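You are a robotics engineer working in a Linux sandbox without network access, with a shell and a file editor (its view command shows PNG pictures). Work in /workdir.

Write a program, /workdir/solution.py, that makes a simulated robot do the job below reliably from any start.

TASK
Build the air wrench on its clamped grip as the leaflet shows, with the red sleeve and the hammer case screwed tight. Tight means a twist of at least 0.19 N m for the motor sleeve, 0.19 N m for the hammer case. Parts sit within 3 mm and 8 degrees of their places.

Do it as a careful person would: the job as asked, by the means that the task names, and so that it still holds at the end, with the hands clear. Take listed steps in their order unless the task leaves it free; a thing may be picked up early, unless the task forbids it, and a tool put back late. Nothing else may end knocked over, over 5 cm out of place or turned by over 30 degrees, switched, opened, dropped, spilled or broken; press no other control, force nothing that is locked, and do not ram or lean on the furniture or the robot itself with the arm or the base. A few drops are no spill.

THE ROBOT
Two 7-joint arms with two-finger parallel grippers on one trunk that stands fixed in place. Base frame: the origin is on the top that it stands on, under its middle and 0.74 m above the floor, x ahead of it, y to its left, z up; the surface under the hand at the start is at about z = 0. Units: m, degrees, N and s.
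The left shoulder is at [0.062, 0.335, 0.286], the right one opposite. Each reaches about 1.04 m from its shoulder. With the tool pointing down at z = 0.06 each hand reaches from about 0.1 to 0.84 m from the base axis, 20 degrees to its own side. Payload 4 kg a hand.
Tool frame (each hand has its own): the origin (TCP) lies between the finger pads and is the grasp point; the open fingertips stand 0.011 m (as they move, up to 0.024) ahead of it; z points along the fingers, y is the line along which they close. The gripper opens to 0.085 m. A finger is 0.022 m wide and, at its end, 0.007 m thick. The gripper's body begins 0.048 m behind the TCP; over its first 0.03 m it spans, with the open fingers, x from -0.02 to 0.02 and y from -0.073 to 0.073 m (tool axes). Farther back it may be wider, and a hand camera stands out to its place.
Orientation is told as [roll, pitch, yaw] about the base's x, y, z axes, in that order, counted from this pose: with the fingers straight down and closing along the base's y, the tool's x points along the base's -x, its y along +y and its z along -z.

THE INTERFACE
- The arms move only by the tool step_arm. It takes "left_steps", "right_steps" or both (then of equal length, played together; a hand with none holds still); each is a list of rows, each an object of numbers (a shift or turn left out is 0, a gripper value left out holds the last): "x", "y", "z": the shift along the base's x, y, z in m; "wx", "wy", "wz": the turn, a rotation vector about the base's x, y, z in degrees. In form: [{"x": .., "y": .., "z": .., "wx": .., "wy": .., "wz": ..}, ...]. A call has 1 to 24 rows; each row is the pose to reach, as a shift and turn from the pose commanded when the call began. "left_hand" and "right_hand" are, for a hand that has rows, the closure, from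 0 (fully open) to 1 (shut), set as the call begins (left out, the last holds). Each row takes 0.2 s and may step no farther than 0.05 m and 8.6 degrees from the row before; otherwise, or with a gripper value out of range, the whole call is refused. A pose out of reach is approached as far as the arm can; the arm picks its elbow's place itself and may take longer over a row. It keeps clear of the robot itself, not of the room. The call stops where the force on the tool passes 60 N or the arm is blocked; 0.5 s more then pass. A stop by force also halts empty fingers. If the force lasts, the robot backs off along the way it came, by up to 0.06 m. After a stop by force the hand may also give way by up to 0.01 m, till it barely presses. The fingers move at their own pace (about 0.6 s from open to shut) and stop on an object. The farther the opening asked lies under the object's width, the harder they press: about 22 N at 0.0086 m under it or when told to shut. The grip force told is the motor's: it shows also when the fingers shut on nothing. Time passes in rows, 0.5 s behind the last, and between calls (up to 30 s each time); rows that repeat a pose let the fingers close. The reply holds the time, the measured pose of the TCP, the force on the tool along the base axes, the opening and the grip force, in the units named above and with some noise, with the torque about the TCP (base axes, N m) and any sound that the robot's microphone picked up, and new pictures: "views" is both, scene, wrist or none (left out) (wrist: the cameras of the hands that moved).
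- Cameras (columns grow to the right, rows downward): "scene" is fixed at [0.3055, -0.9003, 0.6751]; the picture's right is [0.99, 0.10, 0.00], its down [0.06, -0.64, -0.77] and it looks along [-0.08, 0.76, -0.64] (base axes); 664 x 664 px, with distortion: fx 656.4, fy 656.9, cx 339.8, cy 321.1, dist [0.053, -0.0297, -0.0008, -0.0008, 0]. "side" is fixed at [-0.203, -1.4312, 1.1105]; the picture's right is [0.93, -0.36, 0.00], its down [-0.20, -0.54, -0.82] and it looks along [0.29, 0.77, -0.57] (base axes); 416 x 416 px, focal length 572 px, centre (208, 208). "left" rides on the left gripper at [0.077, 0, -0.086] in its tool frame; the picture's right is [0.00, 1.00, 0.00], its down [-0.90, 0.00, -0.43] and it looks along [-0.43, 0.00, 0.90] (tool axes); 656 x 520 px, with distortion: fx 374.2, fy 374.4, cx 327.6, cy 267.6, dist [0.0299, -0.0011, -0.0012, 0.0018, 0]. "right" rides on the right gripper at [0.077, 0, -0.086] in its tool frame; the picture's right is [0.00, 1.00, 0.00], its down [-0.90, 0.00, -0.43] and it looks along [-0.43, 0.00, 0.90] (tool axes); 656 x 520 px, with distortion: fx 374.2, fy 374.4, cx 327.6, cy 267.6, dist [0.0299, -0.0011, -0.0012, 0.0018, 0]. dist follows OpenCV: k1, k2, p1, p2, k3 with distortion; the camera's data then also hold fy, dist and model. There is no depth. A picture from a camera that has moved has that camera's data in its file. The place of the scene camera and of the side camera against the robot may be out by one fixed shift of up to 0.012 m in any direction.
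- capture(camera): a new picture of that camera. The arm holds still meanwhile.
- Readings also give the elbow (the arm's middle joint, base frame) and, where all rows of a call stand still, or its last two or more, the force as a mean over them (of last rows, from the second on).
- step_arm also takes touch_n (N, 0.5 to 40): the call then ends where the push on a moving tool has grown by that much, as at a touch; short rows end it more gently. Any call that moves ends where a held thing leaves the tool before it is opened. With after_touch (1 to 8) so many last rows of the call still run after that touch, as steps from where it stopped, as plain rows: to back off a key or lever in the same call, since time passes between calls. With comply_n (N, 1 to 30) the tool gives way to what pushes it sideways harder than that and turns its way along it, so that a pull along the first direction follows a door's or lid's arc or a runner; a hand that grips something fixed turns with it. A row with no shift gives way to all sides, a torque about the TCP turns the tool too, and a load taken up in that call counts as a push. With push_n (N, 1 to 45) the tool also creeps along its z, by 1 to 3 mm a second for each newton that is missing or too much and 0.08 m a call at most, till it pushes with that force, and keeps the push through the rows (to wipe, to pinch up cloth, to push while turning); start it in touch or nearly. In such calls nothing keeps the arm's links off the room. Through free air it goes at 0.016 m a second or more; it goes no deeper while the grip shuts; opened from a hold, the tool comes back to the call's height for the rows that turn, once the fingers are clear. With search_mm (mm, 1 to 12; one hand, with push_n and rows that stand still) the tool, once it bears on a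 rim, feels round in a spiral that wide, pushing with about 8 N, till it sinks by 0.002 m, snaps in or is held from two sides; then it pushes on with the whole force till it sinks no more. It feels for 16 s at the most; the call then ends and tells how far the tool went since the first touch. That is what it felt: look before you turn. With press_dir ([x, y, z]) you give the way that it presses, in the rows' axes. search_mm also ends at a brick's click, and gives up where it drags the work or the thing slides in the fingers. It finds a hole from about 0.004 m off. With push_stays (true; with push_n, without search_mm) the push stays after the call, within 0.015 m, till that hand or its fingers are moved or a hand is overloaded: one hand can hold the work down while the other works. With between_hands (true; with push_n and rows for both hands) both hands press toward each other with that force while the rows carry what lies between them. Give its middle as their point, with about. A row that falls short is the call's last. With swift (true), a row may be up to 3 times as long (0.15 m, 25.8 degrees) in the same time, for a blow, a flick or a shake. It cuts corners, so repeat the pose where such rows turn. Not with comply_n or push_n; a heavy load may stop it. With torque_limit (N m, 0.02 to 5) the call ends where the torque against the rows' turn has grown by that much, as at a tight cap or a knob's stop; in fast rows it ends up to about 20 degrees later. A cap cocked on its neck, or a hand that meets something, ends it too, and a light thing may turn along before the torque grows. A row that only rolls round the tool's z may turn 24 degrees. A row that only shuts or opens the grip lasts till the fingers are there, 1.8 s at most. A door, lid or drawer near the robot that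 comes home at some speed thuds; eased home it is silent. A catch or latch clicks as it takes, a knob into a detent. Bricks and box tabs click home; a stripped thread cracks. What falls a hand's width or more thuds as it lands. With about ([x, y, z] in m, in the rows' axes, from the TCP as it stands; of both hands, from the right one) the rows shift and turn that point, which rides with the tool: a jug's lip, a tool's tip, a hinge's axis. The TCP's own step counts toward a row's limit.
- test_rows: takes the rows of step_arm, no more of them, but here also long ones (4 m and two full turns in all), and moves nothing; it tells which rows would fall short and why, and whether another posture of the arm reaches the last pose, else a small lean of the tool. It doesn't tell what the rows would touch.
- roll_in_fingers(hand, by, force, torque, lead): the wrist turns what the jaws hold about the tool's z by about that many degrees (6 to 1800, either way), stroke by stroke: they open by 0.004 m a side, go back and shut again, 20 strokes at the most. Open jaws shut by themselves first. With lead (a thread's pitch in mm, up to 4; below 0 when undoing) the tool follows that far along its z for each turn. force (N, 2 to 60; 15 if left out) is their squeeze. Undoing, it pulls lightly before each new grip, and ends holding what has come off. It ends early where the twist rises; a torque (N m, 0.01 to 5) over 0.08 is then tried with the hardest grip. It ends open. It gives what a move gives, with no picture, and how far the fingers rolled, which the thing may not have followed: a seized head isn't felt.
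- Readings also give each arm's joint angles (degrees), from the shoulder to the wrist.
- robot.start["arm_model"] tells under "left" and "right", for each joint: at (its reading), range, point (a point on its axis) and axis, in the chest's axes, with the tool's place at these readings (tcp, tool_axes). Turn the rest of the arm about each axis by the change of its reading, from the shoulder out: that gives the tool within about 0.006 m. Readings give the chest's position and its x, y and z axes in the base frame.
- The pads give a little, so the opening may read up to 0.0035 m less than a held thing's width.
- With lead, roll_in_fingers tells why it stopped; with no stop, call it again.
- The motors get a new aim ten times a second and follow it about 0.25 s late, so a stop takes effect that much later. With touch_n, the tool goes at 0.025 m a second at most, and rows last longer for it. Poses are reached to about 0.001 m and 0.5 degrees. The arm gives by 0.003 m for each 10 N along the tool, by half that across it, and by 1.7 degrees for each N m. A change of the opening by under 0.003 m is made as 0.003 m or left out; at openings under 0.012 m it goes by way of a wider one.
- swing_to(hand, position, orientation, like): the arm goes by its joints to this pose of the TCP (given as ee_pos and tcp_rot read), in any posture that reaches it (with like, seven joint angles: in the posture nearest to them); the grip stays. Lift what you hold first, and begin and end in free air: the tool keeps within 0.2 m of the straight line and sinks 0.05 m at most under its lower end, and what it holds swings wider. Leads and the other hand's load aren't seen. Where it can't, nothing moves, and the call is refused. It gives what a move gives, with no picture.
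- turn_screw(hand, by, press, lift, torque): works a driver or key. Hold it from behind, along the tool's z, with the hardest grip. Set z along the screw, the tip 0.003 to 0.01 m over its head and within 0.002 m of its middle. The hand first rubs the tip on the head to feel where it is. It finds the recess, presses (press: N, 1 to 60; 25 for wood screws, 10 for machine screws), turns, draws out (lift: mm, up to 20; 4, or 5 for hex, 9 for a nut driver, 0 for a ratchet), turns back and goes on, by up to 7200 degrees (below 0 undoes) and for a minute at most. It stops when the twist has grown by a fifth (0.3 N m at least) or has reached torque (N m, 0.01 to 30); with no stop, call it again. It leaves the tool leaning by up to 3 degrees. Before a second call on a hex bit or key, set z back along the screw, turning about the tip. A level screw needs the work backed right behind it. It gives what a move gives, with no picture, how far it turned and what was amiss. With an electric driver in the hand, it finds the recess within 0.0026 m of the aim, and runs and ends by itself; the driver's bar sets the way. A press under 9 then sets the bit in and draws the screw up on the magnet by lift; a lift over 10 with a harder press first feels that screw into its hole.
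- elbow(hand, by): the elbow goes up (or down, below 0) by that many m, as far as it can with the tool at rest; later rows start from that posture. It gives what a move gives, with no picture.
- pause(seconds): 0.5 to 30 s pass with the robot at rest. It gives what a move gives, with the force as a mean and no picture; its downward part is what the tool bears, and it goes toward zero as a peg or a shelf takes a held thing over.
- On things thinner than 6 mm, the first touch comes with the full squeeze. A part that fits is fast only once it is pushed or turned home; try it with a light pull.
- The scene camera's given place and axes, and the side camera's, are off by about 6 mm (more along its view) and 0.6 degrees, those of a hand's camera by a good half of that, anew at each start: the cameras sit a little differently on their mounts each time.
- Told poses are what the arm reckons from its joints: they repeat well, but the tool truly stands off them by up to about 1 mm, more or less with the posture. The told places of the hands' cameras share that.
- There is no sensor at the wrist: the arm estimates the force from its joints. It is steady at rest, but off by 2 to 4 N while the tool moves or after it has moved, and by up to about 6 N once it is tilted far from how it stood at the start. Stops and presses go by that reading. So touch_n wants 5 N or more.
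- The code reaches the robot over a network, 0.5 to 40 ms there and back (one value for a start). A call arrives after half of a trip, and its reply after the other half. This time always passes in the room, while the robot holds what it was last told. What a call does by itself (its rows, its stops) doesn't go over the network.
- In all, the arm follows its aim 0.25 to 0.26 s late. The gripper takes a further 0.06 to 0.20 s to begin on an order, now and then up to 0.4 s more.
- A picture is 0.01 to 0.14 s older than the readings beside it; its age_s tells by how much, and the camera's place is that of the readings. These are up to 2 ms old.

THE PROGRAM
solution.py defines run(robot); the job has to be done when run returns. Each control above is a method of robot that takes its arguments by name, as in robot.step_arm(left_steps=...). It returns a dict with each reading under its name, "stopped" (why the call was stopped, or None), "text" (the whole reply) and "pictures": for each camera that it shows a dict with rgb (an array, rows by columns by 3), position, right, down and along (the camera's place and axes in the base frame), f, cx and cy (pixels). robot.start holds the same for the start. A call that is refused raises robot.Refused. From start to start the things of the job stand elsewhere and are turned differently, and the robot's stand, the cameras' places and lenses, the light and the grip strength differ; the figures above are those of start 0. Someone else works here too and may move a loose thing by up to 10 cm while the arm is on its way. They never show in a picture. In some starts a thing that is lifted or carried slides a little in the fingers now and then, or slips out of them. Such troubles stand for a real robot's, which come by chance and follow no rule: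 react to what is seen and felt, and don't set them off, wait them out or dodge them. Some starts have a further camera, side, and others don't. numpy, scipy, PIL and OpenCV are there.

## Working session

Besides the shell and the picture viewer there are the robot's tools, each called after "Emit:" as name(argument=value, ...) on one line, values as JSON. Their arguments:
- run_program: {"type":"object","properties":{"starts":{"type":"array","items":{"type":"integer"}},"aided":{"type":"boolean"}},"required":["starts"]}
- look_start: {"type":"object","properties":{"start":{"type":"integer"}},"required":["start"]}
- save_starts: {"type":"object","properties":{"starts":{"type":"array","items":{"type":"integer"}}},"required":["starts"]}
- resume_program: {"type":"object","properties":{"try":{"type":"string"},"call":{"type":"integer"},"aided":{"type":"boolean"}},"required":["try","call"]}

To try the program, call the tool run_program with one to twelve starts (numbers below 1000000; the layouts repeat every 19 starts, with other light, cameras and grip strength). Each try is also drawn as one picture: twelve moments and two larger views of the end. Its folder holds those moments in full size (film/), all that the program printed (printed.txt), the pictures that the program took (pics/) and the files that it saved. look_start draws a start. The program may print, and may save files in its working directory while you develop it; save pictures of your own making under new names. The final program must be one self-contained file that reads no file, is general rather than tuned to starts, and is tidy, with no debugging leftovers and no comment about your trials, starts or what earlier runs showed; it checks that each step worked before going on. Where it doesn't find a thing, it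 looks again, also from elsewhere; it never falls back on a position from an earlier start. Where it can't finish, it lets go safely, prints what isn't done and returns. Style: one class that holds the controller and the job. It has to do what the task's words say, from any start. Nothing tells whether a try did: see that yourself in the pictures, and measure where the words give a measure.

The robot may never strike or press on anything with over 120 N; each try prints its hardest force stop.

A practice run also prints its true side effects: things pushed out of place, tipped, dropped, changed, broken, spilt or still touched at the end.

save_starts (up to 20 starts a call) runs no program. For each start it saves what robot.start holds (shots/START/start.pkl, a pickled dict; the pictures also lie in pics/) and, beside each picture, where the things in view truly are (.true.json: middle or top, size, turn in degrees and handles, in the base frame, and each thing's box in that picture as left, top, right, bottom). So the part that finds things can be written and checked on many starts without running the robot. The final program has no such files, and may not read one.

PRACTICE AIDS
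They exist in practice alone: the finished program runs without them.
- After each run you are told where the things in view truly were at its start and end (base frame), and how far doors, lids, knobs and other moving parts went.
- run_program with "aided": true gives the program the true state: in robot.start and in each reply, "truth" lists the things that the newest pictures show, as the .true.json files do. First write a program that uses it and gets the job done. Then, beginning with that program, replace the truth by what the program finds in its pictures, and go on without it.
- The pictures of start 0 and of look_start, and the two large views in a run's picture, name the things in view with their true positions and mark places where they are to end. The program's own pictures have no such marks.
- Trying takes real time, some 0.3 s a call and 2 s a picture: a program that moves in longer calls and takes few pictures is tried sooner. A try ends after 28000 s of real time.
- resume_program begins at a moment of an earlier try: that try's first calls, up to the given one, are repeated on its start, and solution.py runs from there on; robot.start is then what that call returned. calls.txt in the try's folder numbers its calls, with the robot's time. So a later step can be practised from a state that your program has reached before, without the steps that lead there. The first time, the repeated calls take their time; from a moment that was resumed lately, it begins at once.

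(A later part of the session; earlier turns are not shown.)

```bash
cd /workdir && wc -l src/*.py && cat src/00_base.py src/10_shapes.py
```

```text
  159 src/00_base.py
   74 src/10_shapes.py
  138 src/12_kinds.py
   41 src/14_maps.py
   33 src/16_steps.py
  215 src/20_class.py
  192 src/30_vision.py
  157 src/32_find.py
  144 src/40_plan.py
  232 src/50_job.py
 1385 total
"""Builds the air wrench on its clamped grip, part by part, as the leaflet shows.

The hand cameras are calibrated on the grip, every part is found and measured by
fitting its edges, and each step is looked at before the next one begins.
Shapes are written in millimetres; everything else is in m, degrees and N.
"""
import math
from types import SimpleNamespace

import cv2
import numpy as np
from numpy.linalg import inv, norm
from scipy.spatial.transform import Rotation

MM = 0.001
X, Y, Z = np.eye(3)
DOWN = np.diag([-1.0, 1.0, -1.0])
HANDS = ("left", "right")


def record(**fields):
    """Named fields; a record is equal only to itself."""
    return SimpleNamespace(identity=object(), **fields)


def other_than(hand):
    return HANDS[hand == "left"]


# ---------------------------------------------------------------- geometry

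def unit(v):
    return v / (norm(v, axis=-1, keepdims=True) + 1e-12)


def turn(axis, degrees):
    return Rotation.from_rotvec(np.multiply.outer(np.radians(degrees), axis)).as_matrix()


def rotvec(R):
    return Rotation.from_matrix(R).as_rotvec(degrees=True)


def frame(p=(0, 0, 0), R=np.eye(3)):
    T = np.zeros(np.broadcast_shapes(np.shape(p)[:-1], np.shape(R)[:-2]) + (4, 4))
    T[..., :3, :3], T[..., :3, 3], T[..., 3, 3] = R, p, 1
    return T


def spin(degrees):
    return frame(R=turn(Z, degrees))


def shifted(T, by):
    return frame(T[..., :3, 3] + by, T[..., :3, :3])


def apply(T, points):
    origin = T[:3, 3] if T.ndim == 2 else T[:, None, :3, 3]
    return np.asarray(points, float) @ np.swapaxes(T[..., :3, :3], -1, -2) + origin


def wrap(degrees, period=360):
    return (degrees + period / 2) % period - period / 2


def bearing_of(v):
    return math.degrees(math.atan2(v[1], v[0]))


def angle_between(a, b):
    return math.degrees(math.acos(np.clip(unit(a) @ unit(b), -1, 1)))


def corners(low, high):
    return np.array([[x, y, z] for x in (low[0], high[0]) for y in (low[1], high[1])
                     for z in (low[2], high[2])], float)


def box_skin(low, high, step):
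    """Points all over the outside of a box."""
    ticks = [np.linspace(a, b, math.ceil((b - a) / step) + 1) for a, b in zip(low, high)]
    points = np.stack(np.meshgrid(*ticks), -1).reshape(-1, 3)
    return points[((points == low) | (points == high)).any(1)] * MM


def ring(radius, z, x=0, y=0, oval=(1, 1)):
    """Edge samples (point, tangent) of a level circle or oval."""
    rx, ry = radius * np.array(oval)
    count = int(np.clip(rx * 2.6, 14, 60))
    a = (np.arange(count) + 0.5) * 2 * np.pi / count
    c, s = np.cos(a), np.sin(a)
    return np.c_[(x + rx * c) * MM, (y + ry * s) * MM, 0 * a + z * MM, -s, c, 0 * a]


def line(a, b, count=None):
    """Edge samples (point, tangent) of a straight edge."""
    a, b = np.array(a, float), np.array(b, float)
    count = count or int(np.clip(norm(b - a) / 2, 3, 24))
    along = (np.arange(count) + 0.5) / count
    return np.c_[(a + np.outer(along, b - a)) * MM, np.tile(unit(b - a), (count, 1))]


def tube(outer, bottom, top, inner=0, x=0, y=0):
    return outer, bottom, top, inner, x, y


def flanks(body, eye):
    """The two straight outlines of a tube as seen from a point."""
    radius, bottom, top, _, x, y = body
    to_eye = eye[:2] / MM - [x, y]
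    half = math.acos(min(1.0, radius / (norm(to_eye) + 1e-9)))
    feet = [(x + radius * math.cos(a), y + radius * math.sin(a))
            for a in math.atan2(to_eye[1], to_eye[0]) + np.array([-half, half])]
    return np.vstack([line((*foot, bottom), (*foot, top)) for foot in feet])


def hidden(tubes, points, eye):
    """Which points lie behind one of the tubes."""
    if not len(tubes):
        return np.zeros(len(points), bool)
    outer, bottom, top, inner, x, y = np.array(tubes, float).T * MM
    skin = 0.3 * MM
    ray = eye - points
    rise = np.where(abs(ray[:, 2:]) < 1e-9, 1e-9, ray[:, 2:])
    a, b = (bottom + skin - points[:, 2:]) / rise, (top - skin - points[:, 2:]) / rise
    enter, leave = np.maximum(np.minimum(a, b), 0), np.minimum(np.maximum(a, b), 1)
    px, py = points[:, :1] - x, points[:, 1:2] - y

    def radius(t):
        return np.hypot(px + t * ray[:, :1], py + t * ray[:, 1:2])

    flat = (ray[:, :2] ** 2).sum(1, keepdims=True) + 1e-12
    nearest = np.clip(-(px * ray[:, :1] + py * ray[:, 1:2]) / flat, enter, leave)
    in_wall = (inner == 0) | (np.maximum(radius(enter), radius(leave)) > inner + skin)
    return ((enter < leave) & (radius(nearest) < outer - skin) & in_wall).any(1)


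def sample(image, uv, mode=cv2.INTER_LINEAR):
    uv = np.asarray(uv, np.float32)
    return cv2.remap(image, uv[..., 0], uv[..., 1], mode)


def robust_step(J, residual, weight, state, scale):
    """One reweighted least-squares step; the parameters have unit priors about -state."""
    step = np.zeros(J.shape[1])
    for _ in range(5):
        w = weight / (1 + ((residual - J @ step) / scale) ** 2)
        step = np.linalg.solve(J.T @ (J * w[:, None]) + np.eye(len(step)),
                               J.T @ (w * residual) - state)
    return step


def twisted(T, twist):
    """The pose moved by a shift and a turn about its own origin, both in base axes."""
    return frame(T[:3, 3] + twist[:3],
                 Rotation.from_rotvec(twist[3:6], degrees=True).as_matrix() @ T[:3, :3])


# ------------------------------------------------------------------ shapes

def shape(tubes, edges, sides=None, **facts):
    """A body for the cameras: tubes that hide, fixed edges, and tubes with straight outlines."""
    return record(tubes=tubes, edges=np.vstack(edges),
                  sides=tubes if sides is None else sides, **facts)


def fingertip(width):
    """How far the fingertips stand ahead of the TCP at this opening."""
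    return 0.0109 + 0.94 * (math.sqrt(0.05715 ** 2 - (width / 2 - 0.0049) ** 2) - 0.043)


def finger_hulls(width):
    """Convex pieces of the gripper that its own camera sees, in the tool frame."""
    tip, gap = fingertip(width), width / 2
    hulls = [corners((-0.02, -0.042, -0.08), (0.02, 0.042, -0.048))]
    for side in ([1, 1, 1], [1, -1, 1]):
        link = np.vstack([corners((-0.015, gap + 0.005, tip - 0.052), (0.015, gap + 0.032, tip - 0.042)),
                          corners((-0.02, 0.005, -0.09), (0.02, 0.072, -0.07))])
        hulls += [corners((-0.011, gap, tip - 0.038), (0.011, gap + 0.0075, tip)) * side,
                  corners((-0.011, gap, tip - 0.045), (0.011, gap + 0.0135, tip - 0.007)) * side,
                  link * side]
    return hulls


def finger_skin(opening, width):
    """Points on both fingers while they close from an opening to a width, in the tool frame."""
    gap, tip = opening / 2 / MM, fingertip(width) / MM
    finger = np.vstack([box_skin((-11, gap - 2, tip - 14), (11, gap + 7.5, tip), 4),
                        box_skin((-11, gap + 4, tip - 40), (11, gap + 13.5, tip - 7), 6),
                        box_skin((-15, gap + 5, tip - 55), (15, gap + 32, tip - 39), 8),
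                        box_skin((-20, gap - 2, tip - 54), (20, gap + 14, tip - 42), 8)])
    return np.vstack([finger, finger * [1, -1, 1]])


def hand_skin():
    """Points on the palm, the cameras and the wrist, in the tool frame."""
    a = np.radians(np.arange(0, 360, 20))
    rings = [np.c_[r * np.cos(a), r * np.sin(a), 0 * a - back] * MM
             for r, backs in ((38, range(103, 170, 15)), (48, range(170, 360, 20))) for back in backs]
    return np.vstack(rings + [box_skin(low, high, 14) for low, high in (
        ((-20, -42, -103), (20, 42, -48)), ((-20, -72, -90), (20, 72, -62)), ((40, -15, -116), (97, 15, -80)),
        ((35, -45, -170), (82, 45, -137)), ((-56, -18, -122), (-33, 18, -83)))])


def grip_shape():
    """The clamped grip: x along the handle, z from the bench."""
    tubes = [tube(29.9, 0, 32), tube(25.3, 0, 36), tube(25.3, 36, 40.5, 15.4)]
    tubes += [tube(2, 40, 100, 0, 0, y) for y in (-24, 24)]
    tubes += [tube(17, 0, 33, 0, x) for x in range(42, 150, 12)]
    tubes += [tube(10, 0, 38, 0, 96, y) for y in (-23, -8, 8, 23)]
    edges = [ring(29.9, 32.1), ring(25.33, 40.5), ring(15.38, 40.5), line((-40, -35, 6), (-40, 35, 6))]
    for side in (-1, 1):
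        edges += [ring(5.2, 8, -32, 37 * side), ring(5.2, 8, 136, 37 * side), ring(6.1, 39.6, 96, 23 * side),
                  line((-35, 45.8 * side, 6), (125, 45.8 * side, 6))]
    return shape(tubes, edges, [tube(1.94, 42, 93, 0, 0, y) for y in (-24, 24)])


def pad_shape(side):
    """The light side face of an open finger pad, with spots that are light and dark, in the tool frame."""
    edges = [line((11, y * side, -24), (11, y * side, 7)) for y in (44.35, 49.45)]
    edges += [line((11, 44.8 * side, z), (11, 49 * side, z), 12) for z in (-25.86, 8.4)]

    def spots(ys, top, end):
        sides = [line((11, y * side, -24), (11, y * side, top)) for y in ys]
        return np.vstack(sides + [line((11, 45 * side, end), (11, 49 * side, end), 8)])[:, :3]

    return shape([], edges, light=spots((45, 48.8), 6, -25.2), dark=spots((43.7, 50.2), -2, -26.6))


GRIP, PADS, HAND_SKIN = grip_shape(), (pad_shape(-1), pad_shape(1)), hand_skin()
```

```bash
cd /workdir && cat src/12_kinds.py src/14_maps.py src/16_steps.py
```

```text
def notches(z):
    edges = []
    for side in (-1, 1):
        edges += [line((22.3 * side, y, z), (25.3 * side, y, z), 5) for y in (-2.35, 2.35)]
        edges.append(line((21.6 * side, -1.8, z), (21.6 * side, 1.8, z), 5))
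    return edges


def slots(z):
    pair = np.vstack([line((9, y, z), (18, y, z), 6) for y in (-2.2, 2.2)])
    return [np.c_[pair[:, :3] @ R.T, pair[:, 3:] @ R.T] for R in turn(Z, np.arange(0, 360, 60))]


def block(x, y, bottom, top):
    """The twelve edges of a box, given by its least and greatest x and y."""
    edges = [line((a, b, bottom), (a, b, top)) for a in x for b in y]
    for z in (bottom, top):
        edges += [line((x[0], b, z), (x[1], b, z), 6) for b in y]
        edges += [line((a, y[0], z), (a, y[1], z), 4) for a in x]
    return edges


def standing(material, level, outer, inner=0, lift=0, way="up"):
    """A way to stand on the bench, and the coloured ring (at a level, in mm) that gives it away."""
    T = frame([0, 0, lift * MM], turn(Y, 180 * (way == "down")))
    return record(way=way, material=material, level=level, outer=outer, inner=inner, T=T)


def lying(material, level, middle, dip=0.0):
    """A way to lie: the axis is at this level where it passes middle, and dips towards the top end."""
    T = frame([0, 0, level * MM], turn(Y, 90 + dip) @ turn(Z, 90)) @ frame([0, 0, -middle * MM])
    return record(way="side", material=material, level=level + 2, T=T)


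def skin(tubes):
    """Points all over the outside of some tubes."""
    points = []
    for outer, bottom, top, _, x, y in tubes:
        rings = [(outer, z) for z in np.linspace(bottom, top, int((top - bottom) / 1.4) + 2)]
        rings += [(r, z) for r in np.arange(0.3, outer, 1.4) for z in (bottom, top)]
        for r, z in rings:
            a = np.linspace(0, 2 * np.pi, int(4.5 * r) + 4)
            points.append(np.c_[x + r * np.cos(a), y + r * np.sin(a), 0 * a + z])
    return np.vstack(points) * MM


def kind(name, tubes, edges, rests, hold, sides=None, period=0, count=1, usual=1, reversible=False):
    """A sort of part. Its frame has z along its axis, from the end that goes in first.

    hold tells its width where it is gripped, the level there, and how far the fingertips pass that.
    period is the turn after which it looks the same (0: any); the first usual rests are the common ones.
    """
    width, level, depth = np.array(hold) * MM
    return shape(tubes, edges, sides, name=name, rests=rests, period=period, count=count, usual=usual,
                 width=width, level=level, depth=depth, reversible=reversible,
                 skin=skin(tubes), height=max(t[2] for t in tubes) * MM,
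                 radius=max(t[0] + math.hypot(t[4], t[5]) for t in tubes) * MM)


def plate(name, material, pocket_up):
    flat, hollow = (0, 12) if pocket_up else (12, 0)
    floor = 6 if pocket_up else 6.01
    tubes = [tube(25.9, *sorted((flat, floor)), 6.5), tube(25.9, *sorted((floor, hollow)), 14.4)]
    edges = [ring(25.8, 11.9), ring(25.8, 0.1), ring(7.25, flat), ring(15.3, hollow), ring(6.4, floor)]
    return kind(name, tubes, edges + notches(12) + notches(0),
                [standing(material, 12, 25, 16), standing(material, 12, 25, 16, 12, "down")],
                (52, 7, 4.5), period=180)


BEARING = kind(
    "bearing", [tube(13.9, 0, 10, 6.2)],
    [ring(r, z) for z in (0, 10) for r in (11.78, 8.16)]
    + [ring(r, z) for z in (0.5, 9.5) for r in (13.75, 6.5)],
    [standing("red wall brown", 10, 12, 8), lying("grey", 14, 5)], (28, 8.5, 3), count=2, reversible=True)
BRONZE, ALLOY = plate("bronze plate", "brass wood", False), plate("alloy plate", "grey", True)
ROTOR = kind(
    "rotor", [tube(5.9, 0.5, 12.5), tube(18.9, 12.5, 52.3), tube(5.9, 52.3, 82)],
    [ring(18.9, 12.8), ring(18.9, 52.3), ring(4.7, 82.3), ring(5, 0)] + slots(52.3) + slots(12.5),
    [standing("grey", 52, 18), lying("grey", 19, 32)], (12, 68, 8), period=60)
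CYLINDER = kind(
    "cylinder", [tube(25.9, 0, 40, 20.5)],
    [ring(25.85, z) for z in (0.1, 39.9)] + [ring(1, z, oval=(20.3, 22)) for z in (0, 40)]
    + notches(40) + notches(0),
    [standing("grey", 40, 26, 21), lying("grey", 26, 20)], (52, 25, 8), period=180, reversible=True)
VANE = kind(
    "vane", [tube(1.6, 0, 40, 0, x) for x in (-4, -2, 0, 2, 4)], block((-5.5, 5.5), (-1.5, 1.5), 0, 40),
    [standing("brown", 40, 3, 0, 3), lying("brown", 1.5, 20)], (3, 34, 5), [], period=180, count=6,
    reversible=True)
SLEEVE = kind(
    "sleeve", [tube(30, 0, 82, 27)], [ring(r, z) for z in (0, 82) for r in (29.95, 27.4)],
    [lying("red", 30, 41), standing("red", 82, 30, 26)], (60, 60, 9), usual=2, reversible=True)
CAGE = kind(
    "cage", [tube(21.95, 0, 22, 6), tube(21.95, 22, 43.6, 9.45)],
    [ring(21.9, 43.5), ring(21.9, 0.3), ring(9.45, 43.6), ring(5.9, 22), ring(6.5, 0)]
    + [ring(4.42, 43.6, x) for x in (-15.55, 15.55)],
    [standing("grey", 44, 21, 10), standing("grey", 44, 21, 8, 44, "down"), lying("grey", 22, 22)],
    (44, 28, 8), period=180)
PIN = kind(
    "pin", [tube(3.9, 0.5, 28.6)], [ring(3.25, 29.3), ring(3.9, 0.6)],
    [standing("grey", 29, 3.2), lying("grey", 4, 14.5)], (8, 23, 5), count=2, reversible=True)
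BUSH = kind(
    "bush", [tube(8.8, 0, 12, 4.5)], [ring(r, z) for z in (0.2, 11.8) for r in (8.72, 4.6)],
    [standing("brass wood", 12, 8.5, 4.5), lying("brass wood", 9, 6)], (18, 9, 3.5), reversible=True)
SPRING = kind(
    "spring", [tube(8.3, 0.5, 18, 6.5)], [ring(r, z) for z in (0.5, 18) for r in (8.3, 6.5)],
    [standing("grey", 17, 8, 5.5), lying("grey", 8.3, 9)], (16.6, 14, 4), reversible=True)
ANVIL = kind(
    "anvil", [tube(3.8, 0, 27), tube(14, 27, 37), tube(10, 37, 65), tube(6.4, 65, 81.5),
              tube(5, 27, 37, 0, 15), tube(5, 27, 37, 0, -15)],
    [ring(3.8, 1), ring(14, 27), ring(14, 37), ring(10, 65)] + block((-6.35, 6.35), (-6.35, 6.35), 66, 81.5)
    + block((13, 20), (-4.8, 4.8), 27, 37) + block((-20, -13), (-4.8, 4.8), 27, 37),
    [lying("grey", 12.5, 45, 6.5)], (20, 55, 5), [tube(3.8, 1, 27), tube(10, 37, 65)], period=180)
CASE = kind(
    "case", [tube(26.2, 0, 8, 23), tube(29.8, 8, 16, 23), tube(27.7, 16, 40, 23), tube(27.2, 40, 59, 23),
             tube(23, 59, 65, 11), tube(15.45, 65, 82, 11)],
    [ring(25.5, 0), ring(23, 0), ring(29.7, 8), ring(22, 65), ring(15.4, 81.5)],
    [lying("grey", 28.5, 35, 4), standing("grey", 62, 26)], (54.5, 48, 9), usual=2)
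KINDS = (SLEEVE, BRONZE, CASE, ROTOR, CYLINDER, CAGE, ALLOY, ANVIL, BEARING, BUSH, VANE, SPRING, PIN)

# Materials by their colour against the bench: log(red / green), log(blue / green).
MATERIALS = {"bench": (0.0, 0.0), "grey": (0.19, 0.14), "blue": (0.02, 0.3), "brass": (0.42, -0.52),
             "wood": (0.42, -0.25), "brown": (0.66, -0.22), "red": (0.7, 0.02), "wall": (0.42, 0.15)}

# The map of the bench.
CELL = 2 * MM
MAP_ORIGIN = np.array([-0.128, -0.8])
MAP_SHAPE = (480, 800)



# What stands above the bench at the grip: the plate, the handle with its trigger, and the clamp.
GRIP_SKIN = np.vstack([skin(GRIP.tubes)] + [
    np.mgrid[x0:x1:1.4, -half:half:1.4, top:top + 1].reshape(3, -1).T * MM
    for x0, x1, half, top in ((-41, 146, 47, 8), (25, 168, 18, 42), (85, 107, 32, 42))])

# The robot's own stand as balls (x, y, z, radius): the trunk with its foot, and the two arms' bases.
STAND = np.array([[0, 0, z, 0.045 if z < 0.09 else 0.025] for z in np.arange(0.02, 0.9, 0.03)]
                 + [[0.06, y, z, 0.047] for y in (-0.33, 0.33) for z in np.arange(0.02, 0.3, 0.03)])


# -------------------------------------------------------------------- maps

def cells_of(points):
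    cells = np.round((points[..., :2] - MAP_ORIGIN) / CELL).astype(int).clip(0, np.array(MAP_SHAPE) - 1)
    return cells[..., 0], cells[..., 1]


def relief(points):
    """A map with the height of the highest point in each cell."""
    heights = np.zeros(MAP_SHAPE, np.float32)
    np.maximum.at(heights, cells_of(points), points[:, 2])
    return heights


def grown(layer, by):
    size = 2 * round(by / CELL) + 1
    layer = layer.astype(np.uint8) if layer.dtype == bool else layer
    return cv2.dilate(layer, cv2.getStructuringElement(cv2.MORPH_ELLIPSE, (size, size)))


def opened(mask, radius):
    """The mask without what is too narrow for a disc of this radius."""
    return grown(1 - grown(mask == 0, radius), radius)


def middle_of(sort, T):
    return apply(T, [0, 0, sort.height / 2])


def overlap(part, other):
    """Whether two parts would take up the same piece of the bench."""
    a, b = (set(zip(*cells_of(apply(p.T, p.sort.skin[::3])))) for p in (part, other))
    return len(a & b) > 0.2 * min(len(a), len(b))


def around(point, radius):
    """The cells of the map that lie this near to a point."""
    row, column = (int(index) for index in cells_of(np.asarray(point)))
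    return cv2.circle(np.zeros(MAP_SHAPE, np.uint8), (column, row), round(radius / CELL), 1, -1)


# ------------------------------------------------------------- the leaflet

def step(sort, z, entry, host, yaw=0, at=(0, 0), free=None, across=90, aside=0, pitches=(0,), lead=0):
    """One part's place in the grip's frame, and the way in.

    From the level entry on it may touch something; at the level free it is let go to slide home.
    host is the earlier step that it is lined up with. across bounds the angle between the jaws'
    travel and the handle; aside shifts the fingers off its middle; lead is its thread's pitch.
    """
    return record(sort=sort, seat=frame(np.array([*at, z]) * MM, turn(Z, yaw)), entry=entry * MM, host=host,
                  free=(z if free is None else free) * MM, across=across, aside=aside * MM, pitches=pitches,
                  lead=lead, placed=None)


def leaflet():
    bearing = step(BEARING, 35.5, 40.5, None, across=20)
    bronze = step(BRONZE, 40.5, 101, None, 90, across=20)
    rotor = step(ROTOR, 40.3, 52.5, bronze)
    cylinder = step(CYLINDER, 52.5, 101, rotor, 90, across=50)
    vanes = [step(VANE, 52.5, 92.5, rotor, yaw, 14.4 * turn(Z, yaw)[:2, 0], free=74, aside=4.5)
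             for yaw in range(0, 360, 60)]
    alloy = step(ALLOY, 92.5, 122.5, rotor, 90, across=50)
    upper = step(BEARING, 98.5, 122.5, alloy, free=100)
    sleeve = step(SLEEVE, 32, 105, alloy, lead=2)
    cage = step(CAGE, 108.5, 122.5, upper, 90)
    pins = [step(PIN, 123, 152.5, cage, at=(0, y), free=136) for y in (-15.55, 15.55)]
    bush = step(BUSH, 122.5, 152.5, cage, free=148)
    spring = step(SPRING, 134.5, 152.5, cage, free=143.5)
    anvil = step(ANVIL, 125.5, 153, cage, pitches=(40, 45, 50, 55))
    case = step(CASE, 106, 172, cage, lead=2)
    return [bearing, bronze, rotor, cylinder, *vanes, alloy, upper, sleeve, cage, *pins, bush, spring, anvil, case]
```

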